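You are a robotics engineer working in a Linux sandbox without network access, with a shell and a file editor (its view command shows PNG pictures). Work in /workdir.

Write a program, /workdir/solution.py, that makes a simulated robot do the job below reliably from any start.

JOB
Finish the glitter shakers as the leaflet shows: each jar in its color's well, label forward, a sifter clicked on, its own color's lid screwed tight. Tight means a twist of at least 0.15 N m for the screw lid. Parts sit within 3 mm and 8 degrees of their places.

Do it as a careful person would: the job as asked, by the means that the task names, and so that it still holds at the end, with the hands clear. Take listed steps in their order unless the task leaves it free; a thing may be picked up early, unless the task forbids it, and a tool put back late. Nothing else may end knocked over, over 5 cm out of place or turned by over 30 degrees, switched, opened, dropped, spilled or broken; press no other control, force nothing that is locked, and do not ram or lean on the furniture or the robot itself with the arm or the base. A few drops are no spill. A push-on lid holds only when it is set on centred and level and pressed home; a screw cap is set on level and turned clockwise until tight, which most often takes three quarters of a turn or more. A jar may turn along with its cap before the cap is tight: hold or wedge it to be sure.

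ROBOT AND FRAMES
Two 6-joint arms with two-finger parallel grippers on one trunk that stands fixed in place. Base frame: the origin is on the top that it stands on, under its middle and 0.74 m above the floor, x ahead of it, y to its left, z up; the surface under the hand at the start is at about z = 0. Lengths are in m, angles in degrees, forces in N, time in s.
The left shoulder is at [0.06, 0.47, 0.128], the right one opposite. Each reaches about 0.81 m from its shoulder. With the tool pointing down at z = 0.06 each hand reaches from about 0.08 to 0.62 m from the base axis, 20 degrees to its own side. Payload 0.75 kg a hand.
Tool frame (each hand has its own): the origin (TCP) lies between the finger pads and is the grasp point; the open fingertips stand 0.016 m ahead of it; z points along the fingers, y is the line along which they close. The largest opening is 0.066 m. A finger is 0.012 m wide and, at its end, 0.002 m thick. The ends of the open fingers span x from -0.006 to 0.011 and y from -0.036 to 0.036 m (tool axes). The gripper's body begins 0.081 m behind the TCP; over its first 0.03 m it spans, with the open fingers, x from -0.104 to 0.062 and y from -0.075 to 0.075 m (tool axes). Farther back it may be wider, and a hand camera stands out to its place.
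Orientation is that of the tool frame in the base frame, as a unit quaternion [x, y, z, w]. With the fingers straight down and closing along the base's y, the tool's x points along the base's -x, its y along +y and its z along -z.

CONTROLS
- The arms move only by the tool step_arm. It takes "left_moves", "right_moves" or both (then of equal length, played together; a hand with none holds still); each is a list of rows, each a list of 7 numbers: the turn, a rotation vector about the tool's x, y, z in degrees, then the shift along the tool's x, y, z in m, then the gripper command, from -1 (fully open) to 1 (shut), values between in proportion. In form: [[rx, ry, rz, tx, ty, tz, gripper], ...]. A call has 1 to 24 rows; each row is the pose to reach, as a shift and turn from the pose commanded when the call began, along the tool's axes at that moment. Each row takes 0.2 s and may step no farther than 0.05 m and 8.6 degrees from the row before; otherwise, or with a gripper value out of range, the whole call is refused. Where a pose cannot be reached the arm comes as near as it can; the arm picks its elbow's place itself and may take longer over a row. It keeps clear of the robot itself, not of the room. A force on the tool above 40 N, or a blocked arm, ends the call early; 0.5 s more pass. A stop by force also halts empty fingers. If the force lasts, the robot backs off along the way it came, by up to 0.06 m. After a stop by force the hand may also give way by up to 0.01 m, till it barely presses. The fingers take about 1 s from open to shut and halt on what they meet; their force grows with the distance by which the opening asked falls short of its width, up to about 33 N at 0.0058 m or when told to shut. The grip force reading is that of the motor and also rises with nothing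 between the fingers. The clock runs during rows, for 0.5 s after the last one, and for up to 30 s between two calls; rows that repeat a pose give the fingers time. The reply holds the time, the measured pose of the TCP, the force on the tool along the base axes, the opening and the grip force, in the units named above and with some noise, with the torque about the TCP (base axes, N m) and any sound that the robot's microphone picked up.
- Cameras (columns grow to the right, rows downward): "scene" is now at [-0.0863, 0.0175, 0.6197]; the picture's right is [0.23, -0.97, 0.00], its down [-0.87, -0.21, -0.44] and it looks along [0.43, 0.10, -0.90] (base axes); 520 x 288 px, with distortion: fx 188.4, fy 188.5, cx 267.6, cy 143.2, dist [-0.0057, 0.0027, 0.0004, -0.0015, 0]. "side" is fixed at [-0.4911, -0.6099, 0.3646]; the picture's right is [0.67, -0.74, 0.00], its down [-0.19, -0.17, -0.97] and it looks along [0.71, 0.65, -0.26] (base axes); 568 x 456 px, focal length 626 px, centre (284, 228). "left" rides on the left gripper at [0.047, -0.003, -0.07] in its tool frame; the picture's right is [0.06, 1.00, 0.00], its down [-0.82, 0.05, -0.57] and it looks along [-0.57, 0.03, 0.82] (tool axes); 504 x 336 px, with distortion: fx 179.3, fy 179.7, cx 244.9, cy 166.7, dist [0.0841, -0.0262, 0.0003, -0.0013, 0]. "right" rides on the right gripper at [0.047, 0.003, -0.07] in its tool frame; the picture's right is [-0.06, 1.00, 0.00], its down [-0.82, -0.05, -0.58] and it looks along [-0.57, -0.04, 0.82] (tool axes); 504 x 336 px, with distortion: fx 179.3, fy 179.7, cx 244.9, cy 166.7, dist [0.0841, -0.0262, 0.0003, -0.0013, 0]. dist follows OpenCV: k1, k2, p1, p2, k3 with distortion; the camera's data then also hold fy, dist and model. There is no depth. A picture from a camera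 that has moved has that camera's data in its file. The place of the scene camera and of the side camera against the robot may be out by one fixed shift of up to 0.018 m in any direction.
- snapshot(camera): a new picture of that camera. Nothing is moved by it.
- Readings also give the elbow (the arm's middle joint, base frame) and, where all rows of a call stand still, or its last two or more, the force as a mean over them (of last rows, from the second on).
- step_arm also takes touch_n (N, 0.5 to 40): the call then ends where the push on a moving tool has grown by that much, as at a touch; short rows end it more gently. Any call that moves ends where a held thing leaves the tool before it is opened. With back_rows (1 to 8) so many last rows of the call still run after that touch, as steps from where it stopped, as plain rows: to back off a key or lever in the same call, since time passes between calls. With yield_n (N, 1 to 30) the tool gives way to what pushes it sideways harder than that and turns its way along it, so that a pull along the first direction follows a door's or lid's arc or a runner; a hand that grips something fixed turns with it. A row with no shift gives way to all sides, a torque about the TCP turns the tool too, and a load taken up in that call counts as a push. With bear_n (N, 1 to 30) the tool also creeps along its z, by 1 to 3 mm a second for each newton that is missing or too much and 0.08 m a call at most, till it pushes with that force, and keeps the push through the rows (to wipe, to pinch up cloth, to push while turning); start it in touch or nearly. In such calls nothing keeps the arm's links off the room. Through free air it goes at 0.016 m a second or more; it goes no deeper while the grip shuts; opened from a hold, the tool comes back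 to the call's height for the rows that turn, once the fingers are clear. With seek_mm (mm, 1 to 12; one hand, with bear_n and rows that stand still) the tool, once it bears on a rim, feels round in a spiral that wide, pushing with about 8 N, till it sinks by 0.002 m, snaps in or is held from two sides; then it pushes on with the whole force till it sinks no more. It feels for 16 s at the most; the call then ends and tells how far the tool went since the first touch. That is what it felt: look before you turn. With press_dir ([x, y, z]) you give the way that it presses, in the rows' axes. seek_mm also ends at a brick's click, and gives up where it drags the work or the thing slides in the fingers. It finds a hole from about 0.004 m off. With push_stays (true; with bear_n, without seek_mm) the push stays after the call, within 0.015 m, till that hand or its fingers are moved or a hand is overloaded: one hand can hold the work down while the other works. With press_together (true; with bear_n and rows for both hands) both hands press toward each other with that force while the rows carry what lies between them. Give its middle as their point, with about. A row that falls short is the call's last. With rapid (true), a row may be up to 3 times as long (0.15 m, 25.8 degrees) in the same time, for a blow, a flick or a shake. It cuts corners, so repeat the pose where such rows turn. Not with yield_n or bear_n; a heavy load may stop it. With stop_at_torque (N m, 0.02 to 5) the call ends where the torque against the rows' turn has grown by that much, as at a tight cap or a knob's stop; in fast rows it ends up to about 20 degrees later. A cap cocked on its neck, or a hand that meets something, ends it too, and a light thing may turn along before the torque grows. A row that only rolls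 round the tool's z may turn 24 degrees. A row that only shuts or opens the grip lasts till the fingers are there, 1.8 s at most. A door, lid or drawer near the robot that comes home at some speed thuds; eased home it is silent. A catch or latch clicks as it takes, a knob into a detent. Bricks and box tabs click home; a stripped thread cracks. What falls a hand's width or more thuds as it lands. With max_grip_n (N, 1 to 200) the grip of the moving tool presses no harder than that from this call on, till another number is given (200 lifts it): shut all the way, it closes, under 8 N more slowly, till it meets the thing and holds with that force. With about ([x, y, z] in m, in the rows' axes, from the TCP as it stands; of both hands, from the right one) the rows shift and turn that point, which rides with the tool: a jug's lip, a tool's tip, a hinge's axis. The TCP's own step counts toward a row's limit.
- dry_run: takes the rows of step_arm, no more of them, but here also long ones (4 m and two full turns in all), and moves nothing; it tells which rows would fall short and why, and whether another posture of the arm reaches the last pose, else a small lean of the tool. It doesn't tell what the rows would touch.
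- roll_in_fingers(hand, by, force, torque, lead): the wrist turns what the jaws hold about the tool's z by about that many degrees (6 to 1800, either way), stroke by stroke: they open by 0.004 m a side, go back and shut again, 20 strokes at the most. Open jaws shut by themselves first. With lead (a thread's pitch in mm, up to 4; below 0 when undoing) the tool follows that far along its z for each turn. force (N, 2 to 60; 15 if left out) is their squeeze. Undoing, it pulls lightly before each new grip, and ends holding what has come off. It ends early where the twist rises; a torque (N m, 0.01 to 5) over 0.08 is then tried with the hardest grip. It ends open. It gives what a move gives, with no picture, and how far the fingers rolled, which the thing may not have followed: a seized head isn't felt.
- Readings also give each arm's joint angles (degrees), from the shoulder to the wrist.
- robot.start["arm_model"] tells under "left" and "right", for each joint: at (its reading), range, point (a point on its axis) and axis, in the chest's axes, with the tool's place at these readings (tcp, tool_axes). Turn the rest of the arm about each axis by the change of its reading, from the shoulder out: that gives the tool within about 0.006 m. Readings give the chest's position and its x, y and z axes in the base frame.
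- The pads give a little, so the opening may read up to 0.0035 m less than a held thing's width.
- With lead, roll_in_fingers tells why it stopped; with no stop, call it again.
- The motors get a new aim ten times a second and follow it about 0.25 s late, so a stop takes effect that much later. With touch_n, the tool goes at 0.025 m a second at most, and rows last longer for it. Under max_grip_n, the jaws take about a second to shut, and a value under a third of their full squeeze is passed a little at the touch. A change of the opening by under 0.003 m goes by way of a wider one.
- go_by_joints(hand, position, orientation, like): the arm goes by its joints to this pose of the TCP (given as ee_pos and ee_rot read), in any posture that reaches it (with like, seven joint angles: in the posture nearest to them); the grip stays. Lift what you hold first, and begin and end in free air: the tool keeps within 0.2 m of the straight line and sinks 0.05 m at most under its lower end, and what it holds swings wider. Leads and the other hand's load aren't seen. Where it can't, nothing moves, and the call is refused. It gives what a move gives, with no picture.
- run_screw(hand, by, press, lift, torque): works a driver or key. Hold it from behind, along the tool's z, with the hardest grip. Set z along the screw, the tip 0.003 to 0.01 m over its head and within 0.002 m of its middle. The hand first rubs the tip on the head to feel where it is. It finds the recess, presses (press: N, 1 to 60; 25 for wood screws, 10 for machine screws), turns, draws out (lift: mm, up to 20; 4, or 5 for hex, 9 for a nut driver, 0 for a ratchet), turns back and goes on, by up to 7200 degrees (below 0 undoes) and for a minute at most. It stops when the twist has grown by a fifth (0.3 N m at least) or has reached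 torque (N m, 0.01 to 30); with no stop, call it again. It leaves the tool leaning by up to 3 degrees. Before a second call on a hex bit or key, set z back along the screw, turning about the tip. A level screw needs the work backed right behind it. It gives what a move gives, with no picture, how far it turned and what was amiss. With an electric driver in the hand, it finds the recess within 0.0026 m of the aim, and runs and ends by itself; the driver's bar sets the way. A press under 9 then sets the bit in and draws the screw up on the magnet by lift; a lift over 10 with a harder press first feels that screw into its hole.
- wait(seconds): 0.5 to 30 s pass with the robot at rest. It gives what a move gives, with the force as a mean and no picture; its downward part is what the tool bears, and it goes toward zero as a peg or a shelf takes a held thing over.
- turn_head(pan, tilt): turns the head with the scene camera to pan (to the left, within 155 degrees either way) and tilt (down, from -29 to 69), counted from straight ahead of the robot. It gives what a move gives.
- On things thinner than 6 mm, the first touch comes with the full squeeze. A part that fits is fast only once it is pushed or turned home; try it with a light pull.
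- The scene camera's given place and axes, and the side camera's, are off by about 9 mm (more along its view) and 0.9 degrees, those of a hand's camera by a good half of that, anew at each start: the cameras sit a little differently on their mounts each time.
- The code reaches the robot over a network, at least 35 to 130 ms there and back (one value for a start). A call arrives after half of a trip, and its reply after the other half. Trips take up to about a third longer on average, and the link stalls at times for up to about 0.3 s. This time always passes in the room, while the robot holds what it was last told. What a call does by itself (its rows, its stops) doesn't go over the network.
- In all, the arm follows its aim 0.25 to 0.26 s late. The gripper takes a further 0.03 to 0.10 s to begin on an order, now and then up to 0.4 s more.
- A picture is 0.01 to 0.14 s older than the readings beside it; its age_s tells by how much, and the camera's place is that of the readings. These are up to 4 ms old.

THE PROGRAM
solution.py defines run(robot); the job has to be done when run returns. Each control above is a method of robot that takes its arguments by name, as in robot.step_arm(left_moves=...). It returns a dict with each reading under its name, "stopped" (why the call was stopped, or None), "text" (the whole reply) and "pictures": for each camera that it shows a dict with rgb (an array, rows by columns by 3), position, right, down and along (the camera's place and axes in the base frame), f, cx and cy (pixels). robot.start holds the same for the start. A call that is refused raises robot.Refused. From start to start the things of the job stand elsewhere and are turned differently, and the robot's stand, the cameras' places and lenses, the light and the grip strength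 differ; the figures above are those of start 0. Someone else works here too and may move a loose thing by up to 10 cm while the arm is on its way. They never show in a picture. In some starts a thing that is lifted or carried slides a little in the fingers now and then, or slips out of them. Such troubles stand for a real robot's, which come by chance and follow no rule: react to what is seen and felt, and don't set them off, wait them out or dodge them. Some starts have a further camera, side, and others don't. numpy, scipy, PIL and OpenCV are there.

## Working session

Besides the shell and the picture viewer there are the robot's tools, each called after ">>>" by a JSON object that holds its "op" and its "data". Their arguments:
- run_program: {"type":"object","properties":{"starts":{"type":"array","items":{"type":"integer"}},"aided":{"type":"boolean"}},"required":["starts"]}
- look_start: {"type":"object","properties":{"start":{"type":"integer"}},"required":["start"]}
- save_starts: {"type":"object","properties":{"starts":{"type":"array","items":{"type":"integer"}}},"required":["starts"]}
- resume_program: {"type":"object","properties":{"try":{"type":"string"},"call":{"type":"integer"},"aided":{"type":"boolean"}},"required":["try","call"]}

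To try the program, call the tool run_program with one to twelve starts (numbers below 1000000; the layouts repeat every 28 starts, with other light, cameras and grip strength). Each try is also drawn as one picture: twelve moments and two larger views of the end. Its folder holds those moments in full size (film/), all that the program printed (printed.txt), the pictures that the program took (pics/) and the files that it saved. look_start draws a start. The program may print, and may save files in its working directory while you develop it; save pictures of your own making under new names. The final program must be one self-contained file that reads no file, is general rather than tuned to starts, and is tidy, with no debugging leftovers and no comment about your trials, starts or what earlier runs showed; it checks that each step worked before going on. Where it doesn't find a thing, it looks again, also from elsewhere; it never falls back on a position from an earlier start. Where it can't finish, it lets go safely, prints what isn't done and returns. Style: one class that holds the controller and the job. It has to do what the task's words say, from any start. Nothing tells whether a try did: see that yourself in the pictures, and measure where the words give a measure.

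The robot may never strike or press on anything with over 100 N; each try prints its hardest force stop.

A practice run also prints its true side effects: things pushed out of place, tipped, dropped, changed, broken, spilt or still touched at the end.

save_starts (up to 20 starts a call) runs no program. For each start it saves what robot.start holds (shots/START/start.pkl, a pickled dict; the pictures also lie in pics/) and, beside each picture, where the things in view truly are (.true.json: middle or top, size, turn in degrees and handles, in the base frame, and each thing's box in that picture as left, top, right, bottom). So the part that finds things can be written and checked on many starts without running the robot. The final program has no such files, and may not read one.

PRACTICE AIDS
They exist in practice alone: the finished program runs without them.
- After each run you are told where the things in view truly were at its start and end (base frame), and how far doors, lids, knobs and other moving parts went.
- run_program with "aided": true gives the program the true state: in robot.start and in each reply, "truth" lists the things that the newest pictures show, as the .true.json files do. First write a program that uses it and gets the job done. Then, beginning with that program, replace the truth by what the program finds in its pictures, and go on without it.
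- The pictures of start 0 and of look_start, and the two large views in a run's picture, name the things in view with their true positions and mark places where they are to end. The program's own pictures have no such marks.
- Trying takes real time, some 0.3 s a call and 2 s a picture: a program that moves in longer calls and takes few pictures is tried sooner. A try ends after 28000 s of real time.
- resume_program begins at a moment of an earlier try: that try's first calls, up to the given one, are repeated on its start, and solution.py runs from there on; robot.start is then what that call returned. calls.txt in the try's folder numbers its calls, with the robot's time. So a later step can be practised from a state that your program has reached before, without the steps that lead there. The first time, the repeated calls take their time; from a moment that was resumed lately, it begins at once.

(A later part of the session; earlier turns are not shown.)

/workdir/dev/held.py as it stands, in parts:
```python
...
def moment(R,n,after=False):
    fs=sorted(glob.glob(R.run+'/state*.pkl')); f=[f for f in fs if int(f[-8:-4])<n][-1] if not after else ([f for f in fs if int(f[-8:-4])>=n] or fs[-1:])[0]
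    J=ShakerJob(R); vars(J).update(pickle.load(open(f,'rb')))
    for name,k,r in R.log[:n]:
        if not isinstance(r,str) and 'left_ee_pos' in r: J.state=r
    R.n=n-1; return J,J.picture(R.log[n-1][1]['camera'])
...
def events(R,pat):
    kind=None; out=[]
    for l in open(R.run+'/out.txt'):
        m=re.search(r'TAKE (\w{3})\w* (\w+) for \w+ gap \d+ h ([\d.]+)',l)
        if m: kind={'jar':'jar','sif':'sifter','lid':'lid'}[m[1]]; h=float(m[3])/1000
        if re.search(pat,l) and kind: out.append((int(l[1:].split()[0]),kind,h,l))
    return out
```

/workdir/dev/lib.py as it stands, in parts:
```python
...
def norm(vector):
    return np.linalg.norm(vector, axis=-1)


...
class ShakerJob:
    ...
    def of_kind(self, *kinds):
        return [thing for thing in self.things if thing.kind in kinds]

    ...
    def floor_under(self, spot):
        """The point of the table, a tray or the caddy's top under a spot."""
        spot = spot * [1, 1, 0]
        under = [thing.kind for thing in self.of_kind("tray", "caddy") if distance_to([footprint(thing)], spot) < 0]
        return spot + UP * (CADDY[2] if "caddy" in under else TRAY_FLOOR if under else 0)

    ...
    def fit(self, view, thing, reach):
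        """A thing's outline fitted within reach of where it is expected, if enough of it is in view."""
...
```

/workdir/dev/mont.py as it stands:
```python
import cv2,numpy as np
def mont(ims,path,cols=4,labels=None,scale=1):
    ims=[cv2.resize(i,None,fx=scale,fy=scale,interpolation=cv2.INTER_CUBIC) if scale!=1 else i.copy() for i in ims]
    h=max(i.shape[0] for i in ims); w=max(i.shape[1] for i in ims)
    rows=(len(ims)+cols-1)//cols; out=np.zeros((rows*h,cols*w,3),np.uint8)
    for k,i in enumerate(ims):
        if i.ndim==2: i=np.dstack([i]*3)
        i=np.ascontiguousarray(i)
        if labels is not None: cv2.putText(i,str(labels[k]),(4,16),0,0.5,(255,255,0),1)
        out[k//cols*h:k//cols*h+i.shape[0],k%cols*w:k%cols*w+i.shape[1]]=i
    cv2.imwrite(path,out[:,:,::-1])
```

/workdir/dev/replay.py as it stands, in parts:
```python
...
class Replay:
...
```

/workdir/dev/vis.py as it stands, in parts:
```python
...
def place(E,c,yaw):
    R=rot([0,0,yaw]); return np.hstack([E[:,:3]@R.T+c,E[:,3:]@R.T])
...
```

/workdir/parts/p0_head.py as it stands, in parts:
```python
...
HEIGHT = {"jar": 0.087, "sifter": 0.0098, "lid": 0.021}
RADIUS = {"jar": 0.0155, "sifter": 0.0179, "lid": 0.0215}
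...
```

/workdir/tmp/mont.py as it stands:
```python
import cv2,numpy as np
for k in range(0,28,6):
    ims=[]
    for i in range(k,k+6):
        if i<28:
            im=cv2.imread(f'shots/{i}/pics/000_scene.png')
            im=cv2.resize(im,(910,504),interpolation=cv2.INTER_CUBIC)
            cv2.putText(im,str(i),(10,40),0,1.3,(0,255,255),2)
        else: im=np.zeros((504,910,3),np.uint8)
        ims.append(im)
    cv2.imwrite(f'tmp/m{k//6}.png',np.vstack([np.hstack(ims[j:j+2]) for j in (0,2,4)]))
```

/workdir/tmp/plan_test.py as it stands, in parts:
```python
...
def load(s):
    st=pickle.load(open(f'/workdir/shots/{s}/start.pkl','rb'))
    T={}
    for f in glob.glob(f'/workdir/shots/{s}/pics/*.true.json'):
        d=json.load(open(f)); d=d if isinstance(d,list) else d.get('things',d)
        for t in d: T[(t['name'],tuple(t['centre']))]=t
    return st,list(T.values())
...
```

View /workdir/tmp/a.png

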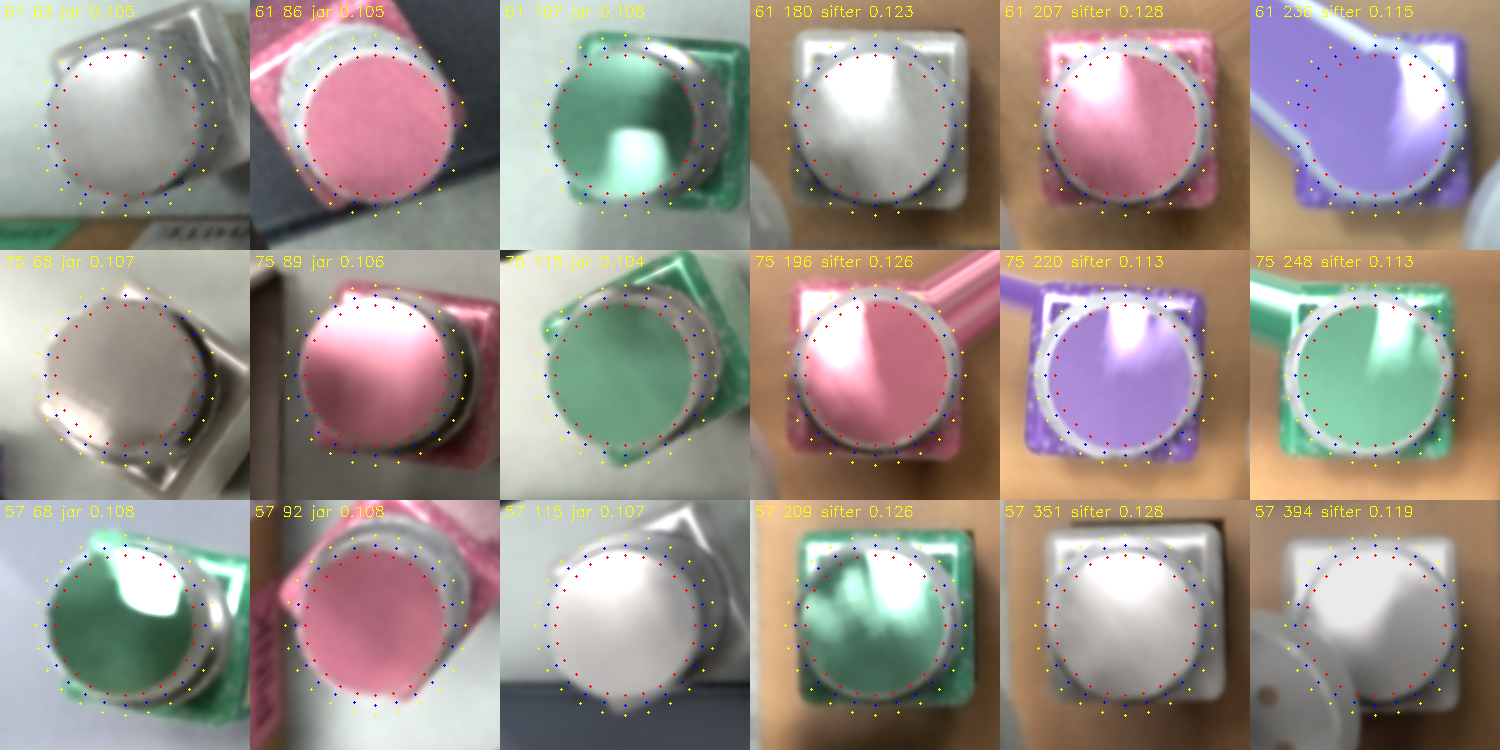

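```bash
cd /workdir && export OMP_NUM_THREADS=1 && cat > tmp/h4.py <<'E'
exec(open('/workdir/dev/held.py').read())
C=[]
for s in (61,75,57):
    R=Replay(f'010_start{s}'); ev=events(R,' locate jar'); last=-99
    for n,kind,h,l in ev:
        if n-last<15 or kind=='lid' or R.log[n-1][0]!='snapshot' or (s==57 and n>209 and 'jargr' in l) or n>500: last=n; continue
        last=n; J,v=moment(R,n); jar=[j for j in J.of_kind('jar') if j.colour[:2]==l.split()[3][3:5]][0]
        z=0.01 if kind=='sifter' else J.floor_under(jar.place)[2]; jar.place[2]=z
        C.append((J,v,jar,z,kind,f'{s}/{n}'))
def test(tag):
    out={'jar':[],'sifter':[]}
    for J,v,jar,z,kind,t in C:
        f=J.fit(v,jar,0.016)
        if f: out[kind].append((f.share,(f.place[2]-z)*1e3))
    print(tag,*['| %s n%d share %.2f min %.2f dz %.1f sd %.1f'%(k,len(o),np.mean(o,0)[0],np.min(o,0)[0],np.mean(o,0)[1],np.std(o,0)[1]) for k,o in out.items()])
for r in (.0155,.0152,.015,.0148,.0146,.0144): RADIUS['jar']=r; test(('r',r))
RADIUS['jar']=.0149
for x in (.0196,.0199,.0202,.0205): JAR_HALF=x; test(('half',x))
JAR_HALF=.0202
for x in (.066,.068,.07,.072): JAR_SHOULDER=x; test(('shoulder',x))
JAR_SHOULDER=.07
for x in (.086,.0865,.087,.0875): HEIGHT['jar']=x; test(('top',x))
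E
python3 tmp/h4.py
```

```text
('r', 0.0155) | jar n14 share 0.77 min 0.63 dz -1.3 sd 0.9 | sifter n12 share 0.71 min 0.60 dz -1.8 sd 2.1
('r', 0.0152) | jar n14 share 0.79 min 0.65 dz -0.9 sd 1.2 | sifter n12 share 0.74 min 0.57 dz -1.0 sd 1.8
('r', 0.015) | jar n14 share 0.81 min 0.72 dz -0.5 sd 1.2 | sifter n12 share 0.77 min 0.67 dz -0.3 sd 1.2
('r', 0.0148) | jar n14 share 0.82 min 0.66 dz -0.3 sd 1.2 | sifter n12 share 0.77 min 0.60 dz 0.7 sd 1.2
('r', 0.0146) | jar n14 share 0.82 min 0.68 dz 0.0 sd 0.9 | sifter n12 share 0.78 min 0.64 dz 1.0 sd 1.2
('r', 0.0144) | jar n14 share 0.80 min 0.69 dz 0.4 sd 0.8 | sifter n12 share 0.81 min 0.70 dz 1.8 sd 1.8
('half', 0.0196) | jar n14 share 0.80 min 0.70 dz 1.4 sd 1.5 | sifter n12 share 0.76 min 0.63 dz 0.1 sd 1.4
('half', 0.0199) | jar n14 share 0.81 min 0.73 dz 0.6 sd 1.2 | sifter n12 share 0.76 min 0.63 dz 0.4 sd 1.3
('half', 0.0202) | jar n14 share 0.81 min 0.70 dz -0.3 sd 1.2 | sifter n12 share 0.77 min 0.65 dz 0.1 sd 1.2
('half', 0.0205) | jar n14 share 0.81 min 0.68 dz -1.3 sd 1.1 | sifter n12 share 0.77 min 0.58 dz -0.1 sd 1.2
('shoulder', 0.066) | jar n14 share 0.80 min 0.73 dz -0.3 sd 1.0 | sifter n12 share 0.74 min 0.58 dz 0.2 sd 1.3
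('shoulder', 0.068) | jar n14 share 0.79 min 0.72 dz -0.3 sd 1.1 | sifter n12 share 0.75 min 0.65 dz 0.4 sd 1.2
('shoulder', 0.07) | jar n14 share 0.81 min 0.70 dz -0.3 sd 1.2 | sifter n12 share 0.77 min 0.65 dz 0.1 sd 1.2
('shoulder', 0.072) | jar n14 share 0.81 min 0.68 dz -0.5 sd 1.3 | sifter n12 share 0.75 min 0.58 dz 0.0 sd 1.3
('top', 0.086) | jar n14 share 0.80 min 0.69 dz 0.3 sd 1.4 | sifter n12 share 0.77 min 0.56 dz 0.9 sd 1.2
('top', 0.0865) | jar n14 share 0.80 min 0.69 dz -0.1 sd 1.3 | sifter n12 share 0.78 min 0.67 dz 0.5 sd 1.3
('top', 0.087) | jar n14 share 0.81 min 0.70 dz -0.3 sd 1.2 | sifter n12 share 0.77 min 0.65 dz 0.1 sd 1.2
('top', 0.0875) | jar n14 share 0.81 min 0.69 dz -0.7 sd 1.2 | sifter n12 share 0.76 min 0.65 dz -0.1 sd 1.2
```

```bash
cd /workdir && grep -n -E "TROUBLE|REFUSED|stopped" runs/010_start57/out.txt runs/010_start75/out.txt | cut -c1-220; awk '/^#5[6-9][0-9] |^#6[0-4][0-9] /' runs/010_start57/out.txt | cut -c1-170 | tail -32; cat runs/010_start61/printed.txt | head -20; python3 - <<'E'
import pickle,numpy as np,json,glob
L=pickle.load(open('runs/010_start57/log.pkl','rb'))['log']
for n in range(603,630):
    name,k,r=L[n-1]
    print(n,name,r if isinstance(r,str) else (r.get('right_ee_pos'),r.get('right_joint angles'),[l for l in r['text'].split('\n')[19:]][-1:]))
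for lay in range(28):
    T={}
    for f in glob.glob(f'shots/{lay}/pics/*.true.json'):
        j=json.load(open(f)); j=j['things'] if isinstance(j,dict) else j
        for t in j:
            if t['name'] in('glitter jar','sifter','screw lid') and (t['tilt'] or t['foot_top_z'][0] not in(0,0.004)): T[tuple(t['centre'])]=(t['name'],t['centre'],t['tilt'],t['foot_top_z'])
    if T: print(lay,list(T.values()))
E
```

```text
runs/010_start57/out.txt:32:   #125 stopped: stopped in row 9 (left hand): the held thing left the tool; the commanded pose is now the measured one
runs/010_start57/out.txt:34:#125 194s TROUBLE the jar slipped out of the fingers
runs/010_start57/out.txt:84:#236 335s TROUBLE the green jar isn't where it was
runs/010_start57/out.txt:109:#294 407s TROUBLE the green jar isn't where it was
runs/010_start57/out.txt:128:#320 442s TROUBLE the green jar isn't where it was
runs/010_start57/out.txt:176:#406 540s TROUBLE the left hand finds no clear way
runs/010_start57/out.txt:209:#482 641s TROUBLE the sifter isn't where it was
runs/010_start57/out.txt:255:#595 798s TROUBLE the green jar isn't where it was
runs/010_start57/out.txt:263:REFUSED 610 go_by_joints it found no way there; nothing moved
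runs/010_start57/out.txt:265:#610 825s TROUBLE go_by_joints was refused: it found no way there; nothing moved
runs/010_start57/out.txt:272:REFUSED 625 go_by_joints it found no way there; nothing moved
runs/010_start57/out.txt:274:#625 851s TROUBLE go_by_joints was refused: it found no way there; nothing moved
runs/010_start57/out.txt:275:   #628 stopped: stopped in row 13 (right hand): the held thing left the tool; the commanded pose is now the measured one
runs/010_start57/out.txt:277:#628 857s TROUBLE the sifter slipped out of the fingers
runs/010_start57/out.txt:308:#682 922s TROUBLE the green jar isn't where it was
runs/010_start57/out.txt:324:REFUSED 715 go_by_joints it found no way there; nothing moved
runs/010_start57/out.txt:326:#715 962s TROUBLE go_by_joints was refused: it found no way there; nothing moved
runs/010_start57/out.txt:343:#753 1012s TROUBLE the right hand finds no clear way
runs/010_start57/out.txt:369:#817 1086s TROUBLE the right hand finds no clear way
runs/010_start57/out.txt:387:#863 1155s TROUBLE the left hand finds no clear way
runs/010_start57/out.txt:412:#928 1232s TROUBLE the left hand finds no clear way
runs/010_start57/out.txt:445:#1013 1356s TROUBLE the white jar isn't where it was
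runs/010_start57/out.txt:481:   #1100 stopped: stopped in row 4 (left hand): the torque grew by the amount asked; the commanded pose is now the measured one
runs/010_start57/out.txt:500:#1139 1525s TROUBLE the left hand finds no clear way
runs/010_start57/out.txt:525:#1198 1606s TROUBLE the right hand finds no clear way
runs/010_start57/out.txt:560:   #1280 stopped: stopped in row 15 (right hand): the torque grew by the amount asked; the commanded pose is now the measured one
runs/010_start57/out.txt:579:#1324 1786s TROUBLE the left hand finds no clear way
runs/010_start75/out.txt:44:#157 228s TROUBLE the caddy isn't where it was
runs/010_start75/out.txt:135:   #371 stopped: stopped in row 18 (left hand): the torque grew by the amount asked; the commanded pose is now the measured one
runs/010_start75/out.txt:180:   #496 stopped: stopped in row 19 (left hand): the torque grew by the amount asked; the commanded pose is now the measured one
runs/010_start75/out.txt:190:#515 679s TROUBLE the purple jar isn't where it was
runs/010_start75/out.txt:216:#561 734s TROUBLE the purple jar isn't where it was
runs/010_start75/out.txt:241:#618 820s TROUBLE the pink jar isn't where it was
runs/010_start75/out.txt:276:   #700 stopped: stopped in row 16 (left hand): the torque grew by the amount asked; the commanded pose is now the measured one
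runs/010_start75/out.txt:304:   #764 stopped: stopped in row 16 (right hand): the torque grew by the amount asked; the commanded pose is now the measured one
#582 783s   locate sif True 0.92 [ 0.62  0.23 -0.46] z -1.1
#582 783s   locate tra False None [0. 0. 0.] z 0.1
#588 788s   lower [12.25  1.  ] off [-0.91 -0.11  1.32] Fz 0.0 
#592 792s   shut True 34.6 gf 20 
#593 793s DELIVER 2
#595 798s   load  foot [-2.03  0.25  1.24] pinch [-1.55  0.25  1.28] turn [  0.04 -12.56   0.  ]
#595 798s   locate jargr False 0.44 [0. 0. 0.] z 10.1
#595 798s TROUBLE the green jar isn't where it was
#606 818s   locate cad True 0.96 [-0.19 -1.06  0.06] z 0.1
#606 818s   locate tra True 1.00 [-0.69 -0.57  0.04] z 0.1
#606 818s   locate tra True 1.00 [-0.67 -0.82 -0.01] z -0.1
#606 818s   stock 4 lidgr(344,-262) lidpi(248,-77) lidpu(146,-63) lidwh(-1,-205)
#606 818s DELIVER 2
#606 818s STAND sif [  60. -135.    0.]
#608 824s   load  foot [-5.92 -0.16  6.9 ] pinch [-5.81 -0.16  6.97] turn [-0.03 -1.9  -0.01]
#610 825s TROUBLE go_by_joints was refused: it found no way there; nothing moved
#621 845s   locate cad True 0.93 [-0.16  0.58  0.01] z 0.2
#621 845s   locate tra True 1.00 [-0.48  0.54 -0.  ] z 0.1
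#621 845s   stock 4 lidgr(344,-262) lidpi(248,-76) lidpu(147,-62) lidwh(-1,-204)
#621 845s DELIVER 2
#621 845s STAND sif [  60. -135.    0.]
#623 850s   load  foot [-2.73 -0.17  8.36] pinch [-1.62 -0.18  9.31] turn [ 0.   -6.43 -0.03]
#625 851s TROUBLE go_by_joints was refused: it found no way there; nothing moved
#628 857s TROUBLE the sifter slipped out of the fingers
#629 859s   forget sif
#641 877s   locate cad True 0.92 [ 0.12 -0.18  0.  ] z 0.2
#641 877s   locate tra True 1.00 [-0.15 -0.32 -0.  ] z 0.1
#641 877s   stock 4 lidgr(343,-261) lidpi(248,-76) lidpu(146,-62) lidwh(-1,-205) sif(78,-214)
#641 877s TAKE sif right for 2 gap 54 h 2.5 pitch 0 [  78.17 -213.68   -1.1 ]
#644 885s   locate sif True 0.89 [0.16 0.38 0.54] z -0.6
#647 888s   lower [12.25  1.  ] off [-0.11  0.04  1.15] Fz 1.2 
#649 890s   shut True 34.2 gf 20 
12 home; #443 the lid isn't where it was
603 step_arm ([0.1898, -0.0496, 0.1888], [73.7, 16.5, 0.0, 75.5, -2.0, 88.6, -1.7], ['head pan, tilt: [0.1, 62.1]'])
604 snapshot (None, None, [])
605 step_arm ([0.1308, -0.0345, 0.1879], [81.8, 16.8, 0.0, 75.1, -2.2, 88.8, 88.4], ['head pan, tilt: [0.1, 62.1]'])
606 snapshot (None, None, [])
607 step_arm ([0.0642, -0.1274, 0.0411], [90.6, 15.4, 0.0, 108.1, -2.5, 69.4, -2.9], ['head pan, tilt: [0.1, 62.1]'])
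608 snapshot (None, None, [])
609 go_by_joints ([0.0645, -0.1314, 0.0356], [90.7, 16.5, 0.0, 108.2, -2.5, 70.1, -3.1], ['head pan, tilt: [0.1, 62.1]'])
610 go_by_joints it found no way there; nothing moved
611 wait ([0.0645, -0.1315, 0.0356], [90.7, 16.5, 0.0, 108.2, -2.5, 70.1, -3.1], ['head pan, tilt: [0.1, 62.1]'])
612 step_arm ([0.0648, -0.1318, 0.0942], [90.7, 11.0, 0.0, 103.4, -2.5, 80.3, -3.2], ['head pan, tilt: [0.1, 62.1]'])
613 step_arm ([0.0645, -0.1089, 0.2396], [94.5, 2.5, 0.0, 85.4, -9.6, 95.7, -68.5], ['head pan, tilt: [0.1, 62.1]'])
614 step_arm ([0.0644, -0.0798, 0.1892], [90.6, 6.5, 0.0, 89.4, -2.3, 84.5, -161.5], ['head pan, tilt: [0.1, 62.1]'])
615 snapshot (None, None, [])
616 step_arm ([0.1121, -0.133, 0.1893], [82.5, -2.8, 0.0, 100.8, -2.2, 82.3, -91.7], ['head pan, tilt: [0.1, 62.1]'])
617 snapshot (None, None, [])
618 step_arm ([0.0666, -0.179, 0.1891], [90.2, -12.1, 0.0, 110.8, -2.2, 81.6, -1.6], ['head pan, tilt: [0.1, 62.1]'])
619 snapshot (None, None, [])
620 step_arm ([0.0182, -0.1337, 0.1877], [98.4, -2.7, 0.0, 101.0, -2.2, 82.7, 88.4], ['head pan, tilt: [0.1, 62.1]'])
621 snapshot (None, None, [])
622 step_arm ([0.0654, -0.1312, 0.0507], [90.5, 15.0, 0.0, 106.9, -2.5, 73.0, -3.2], ['head pan, tilt: [0.1, 62.1]'])
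623 snapshot (None, None, [])
624 go_by_joints ([0.0644, -0.1289, 0.0434], [90.8, 20.2, 0.0, 102.0, -2.7, 79.2, -3.1], ['head pan, tilt: [0.1, 62.1]'])
625 go_by_joints it found no way there; nothing moved
626 wait ([0.0644, -0.1287, 0.0434], [90.8, 20.2, 0.0, 101.9, -2.7, 79.2, -3.1], ['head pan, tilt: [0.1, 62.1]'])
627 step_arm ([0.0645, -0.1278, 0.1041], [90.8, 15.1, 0.0, 96.8, -2.7, 89.3, -3.2], ['head pan, tilt: [0.1, 62.1]'])
628 step_arm ([0.063, -0.1725, 0.2986], [95.2, -0.7, 0.0, 79.2, -9.8, 117.1, -28.5], ['stopped in row 13 (right hand): the held thing left the tool; the commanded pose is now the measured one'])
629 wait ([0.0629, -0.1727, 0.2984], [95.2, -0.7, 0.0, 79.2, -9.8, 117.1, -28.5], ['head pan, tilt: [0.1, 62.1]'])
9 [('glitter jar', [0.222, 0.439, 0.053], 4, [0.008, 0.098])]
20 [('sifter', [0.222, -0.192, 0.01], 1, [0.005, 0.015])]
```

```bash
cd /workdir && python3 - <<'E'
import pickle,numpy as np
from scipy.spatial.transform import Rotation
np.set_printoptions(precision=3,suppress=True,linewidth=200)
L=pickle.load(open('runs/010_start57/log.pkl','rb'))['log']
for n in (609,610,624,625,714,715):
    k=L[n-1][1]; print(n,L[n-1][0],np.array(k.get('position',0)),Rotation.from_quat(k['orientation']).as_matrix()[:,2] if 'orientation' in k else '',k.get('like'))
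for a,b,h,nm in((590,630,'right','sifter'),(120,127,'left','glitter jar')):
  for n in range(a,b):
    name,k,r=L[n-1]
    if isinstance(r,str) or 'left_ee_pos' not in r: continue
    p=np.array(r[h+'_ee_pos']); A=Rotation.from_quat(r[h+'_ee_rot']).as_matrix()
    T=sorted([t for t in r.get('truth') or [] if t['name']==nm],key=lambda t:np.linalg.norm(t['centre']-p))
    print(n,name,r['time'],p,T and ((T[0]['centre']-p)@A*1e3).round(),T and T[0]['tilt'],'tooltilt %.0f'%np.degrees(np.arccos(-A[2,2])),r[h+'_finger_gap'],r[h+'_grip_force'])
E
grep -n -B6 "no clear way" runs/010_start57/out.txt | grep -v Trying | cut -c1-150 | head -50
```

```text
609 go_by_joints [ 0.064 -0.128  0.039] [ 0.047 -0.247 -0.968] [90.6, 15.4, 0.0, 108.1, -2.5, 69.4, -2.9]
610 go_by_joints [ 0.064 -0.13   0.024] [ 0.046 -0.25  -0.967] [90.7, 16.5, 0.0, 108.2, -2.5, 70.1, -3.1]
624 go_by_joints [ 0.064 -0.125  0.047] [ 0.054 -0.354 -0.934] [90.5, 15.0, 0.0, 106.9, -2.5, 73.0, -3.2]
625 go_by_joints [ 0.064 -0.127  0.033] [ 0.054 -0.356 -0.933] [90.8, 20.2, 0.0, 102.0, -2.7, 79.2, -3.1]
714 go_by_joints [ 0.064 -0.125  0.031] [ 0.045 -0.241 -0.97 ] [90.5, 7.9, 0.0, 118.6, -2.2, 54.5, -3.3]
715 go_by_joints [ 0.064 -0.12   0.021] [ 0.045 -0.227 -0.973] [90.7, 17.4, 0.0, 108.4, -2.5, 68.5, -3.0]
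590 go_by_joints 790.1 [ 0.1   -0.181  0.016] [ 1.  3. 11.] 0 tooltilt 2 0.0538 0.1
591 go_by_joints 790.9 [ 0.1   -0.181  0.016] [ 1.  3. 11.] 0 tooltilt 2 0.0538 0.0
592 step_arm 792.1 [ 0.1   -0.181  0.016] [ 2.  2. 11.] 0 tooltilt 2 0.0346 19.8
593 step_arm 792.9 [ 0.1   -0.18   0.031] [ 1.  4. 11.] 0 tooltilt 2 0.0346 20.3
594 step_arm 798.2 [0.255 0.048 0.144] [ 4.  0. 10.] 0 tooltilt 2 0.0342 20.2
596 wait 800.0 [0.255 0.049 0.144] [ 4. -0. 10.] 0 tooltilt 2 0.0342 20.2
597 step_arm 801.0 [0.254 0.045 0.164] [ 4.  0. 10.] 0 tooltilt 2 0.0342 19.8
598 step_arm 805.1 [ 0.221 -0.001  0.174] [ 2.  2. 11.] 0 tooltilt 2 0.0342 20.1
599 step_arm 809.1 [ 0.19  -0.048  0.188] [ 1. -3. 11.] 0 tooltilt 2 0.0342 19.9
601 step_arm 812.2 [ 0.246 -0.071  0.187] [ 0.  1. 11.] 0 tooltilt 2 0.0342 19.8
603 step_arm 815.3 [ 0.19  -0.05   0.189] [ 4.  3. 11.] 0 tooltilt 2 0.0342 19.9
605 step_arm 818.4 [ 0.131 -0.035  0.188] [ 6. -1. 11.] 0 tooltilt 2 0.0342 20.1
607 step_arm 823.8 [ 0.064 -0.127  0.041] [ 3.  4. 13.] 12 tooltilt 13 0.0342 19.7
609 go_by_joints 824.8 [ 0.065 -0.131  0.036] [ 4.  4. 13.] 14 tooltilt 15 0.0342 20.0
611 wait 826.5 [ 0.065 -0.132  0.036] [ 4.  4. 13.] 14 tooltilt 15 0.0342 19.8
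612 step_arm 827.9 [ 0.065 -0.132  0.094] [ 4.  5. 13.] 14 tooltilt 15 0.0342 20.0
613 step_arm 831.7 [ 0.065 -0.109  0.24 ] [-1.  3. 13.] 8 tooltilt 10 0.0342 19.9
614 step_arm 835.5 [ 0.064 -0.08   0.189] [ 1. -3. 12.] 1 tooltilt 2 0.0342 19.8
616 step_arm 838.6 [ 0.112 -0.133  0.189] [-1.  1. 12.] 0 tooltilt 2 0.0342 20.2
618 step_arm 841.8 [ 0.067 -0.179  0.189] [ 4.  5. 13.] 0 tooltilt 2 0.0342 19.6
620 step_arm 844.9 [ 0.018 -0.134  0.188] [ 8. -1. 14.] 0 tooltilt 2 0.0342 19.5
622 step_arm 849.6 [ 0.065 -0.131  0.051] [ 3.  4. 17.] 14 tooltilt 15 0.0342 20.1
624 go_by_joints 850.7 [ 0.064 -0.129  0.043] [ 3.  5. 18.] 21 tooltilt 21 0.0342 20.2
626 wait 852.4 [ 0.064 -0.129  0.043] [ 4.  5. 18.] 21 tooltilt 21 0.0342 20.3
627 step_arm 853.8 [ 0.065 -0.128  0.104] [ 4.  5. 18.] 21 tooltilt 21 0.0342 20.3
628 step_arm 857.0 [ 0.063 -0.172  0.299] [-49.  15. 292.] 0 tooltilt 18 0.0 14.6
629 wait 858.6 [ 0.063 -0.173  0.298] [-49.  14. 292.] 0 tooltilt 18 0.0 14.3
120 go_by_joints 186.1 [0.121 0.277 0.052] [3. 1. 8.] 0 tooltilt 1 0.0586 0.1
121 go_by_joints 186.9 [0.12  0.277 0.052] [3. 1. 8.] 0 tooltilt 1 0.0586 0.1
122 step_arm 188.1 [0.121 0.276 0.052] [3. 2. 8.] 0 tooltilt 1 0.0403 20.0
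123 step_arm 188.9 [0.12  0.278 0.066] [3. 2. 9.] 0 tooltilt 1 0.0403 20.1
124 step_arm 192.2 [0.186 0.165 0.193] [6. 1. 8.] 0 tooltilt 0 0.0403 19.6
125 step_arm 194.5 [0.265 0.07  0.188] [-53.   6. 134.] 0 tooltilt 1 0.0 12.4
126 wait 196.1 [0.264 0.07  0.188] [-53.   7. 134.] 0 tooltilt 1 0.0 12.5
169-#401 536s   lower [-3.] off [-0.47 -0.45  2.27] Fz 1.0 
170-#402 537s   lower [-6.] off [-0.69 -0.87 -1.28] Fz 0.2 
171-#403 538s   lower [-9.] off [-1.65 -0.57 -3.06] Fz 4.9 
172-#404 539s   lower [-12.] off [-1.97 -0.75 -3.58] Fz 10.6 
173-#405 539s   lower [-15.] off [-2.53 -0.64 -3.92] Fz 17.3 
174-#406 540s   lower [-18.] off [-2.91 -1.01 -4.2 ] Fz 19.5 
176:#406 540s TROUBLE the left hand finds no clear way
--
336-#739 998s   lower [14.  1.] off [-0.47  0.15  1.22] Fz 1.6 
337-#742 1001s   shut True 41.9 gf 20 
338-#743 1002s DELIVER 3
339-#745 1004s   load  foot [-1.1   0.31 -2.24] pinch [ 0.54  0.33 -2.11] turn [  0.13 -16.51   0.01]
340-#745 1004s   locate sif True 0.97 [ 0.52 -1.19 -0.22] z 88.8
341-#753 1012s   lower [ -5. -11. -17.] off [ 1.39  1.18 -3.25] Fz 10.4 
343:#753 1012s TROUBLE the right hand finds no clear way
--
362-#801 1069s   lower [14.  1.] off [ 0.29 -0.59  1.27] Fz 1.5 
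363-#806 1074s   shut True 41.9 gf 20 
364-#807 1075s DELIVER 3
365-#809 1078s   load  foot [-0.07  0.01 -0.64] pinch [ 0.92  0.01 -0.51] turn [ -0.01 -13.44  -0.  ]
366-#809 1078s   locate sif True 0.97 [ 0.81 -1.94  0.01] z 89.0
367-#817 1086s   lower [ -5. -11. -17.] off [-3.2   0.48 -9.14] Fz 3.4 
369:#817 1086s TROUBLE the right hand finds no clear way
--
380-#848 1139s   lower [14.  1.] off [-1.07 -0.17  3.01] Fz 2.0 
381-#855 1146s   shut True 41.0 gf 20 
382-#856 1146s DELIVER 0
383-#858 1149s   load  foot [ 0.17 -0.6  -2.05] pinch [ 1.16 -0.61 -2.03] turn [ -0.07 -16.48   0.  ]
384-#858 1149s   locate sif True 0.97 [ 1.31  1.72 -0.09] z 88.9
385-#863 1155s   lower [ -5. -11. -17.] off [ 1.55 -0.96  5.76] Fz 5.1 
387:#863 1155s TROUBLE the left hand finds no clear way
--
405-#909 1211s   lower [14.  1.] off [-0.07 -0.14  1.43] Fz 1.5 
406-#916 1218s   shut True 41.9 gf 20 
407-#917 1219s DELIVER 0
408-#919 1223s   load  foot [ 0.45 -0.56 -1.93] pinch [ 1.74 -0.57 -1.79] turn [ -0.07 -18.06  -0.  ]
409-#919 1223s   locate sif True 0.97 [0.37 2.04 0.14] z 89.1
410-#928 1232s   lower [ -5. -11. -17.] off [-1.83 -1.32 -7.85] Fz 13.7 
412:#928 1232s TROUBLE the left hand finds no clear way
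--
493-#1128 1511s   lower [14.  1.] off [ 0.05 -0.16  0.44] Fz 0.8 
494-#1130 1513s   shut True 41.9 gf 20 
495-#1131 1514s DELIVER 0
496-#1133 1518s   load  foot [-0.66 -0.5  -1.23] pinch [ 0.76 -0.51 -1.03] turn [ -0.06 -15.09  -0.  ]
497-#1133 1518s   locate sif True 0.89 [-0.88  0.12  0.38] z 89.4
498-#1139 1525s   lower [ -5. -11. -17.] off [-2.31 -0.23 -6.25] Fz 4.0 
500:#1139 1525s TROUBLE the left hand finds no clear way
--
518-#1183 1590s   lower [14.  1.] off [ 0.27 -0.85  1.19] Fz 1.4 
519-#1188 1595s   shut True 41.9 gf 20 
```

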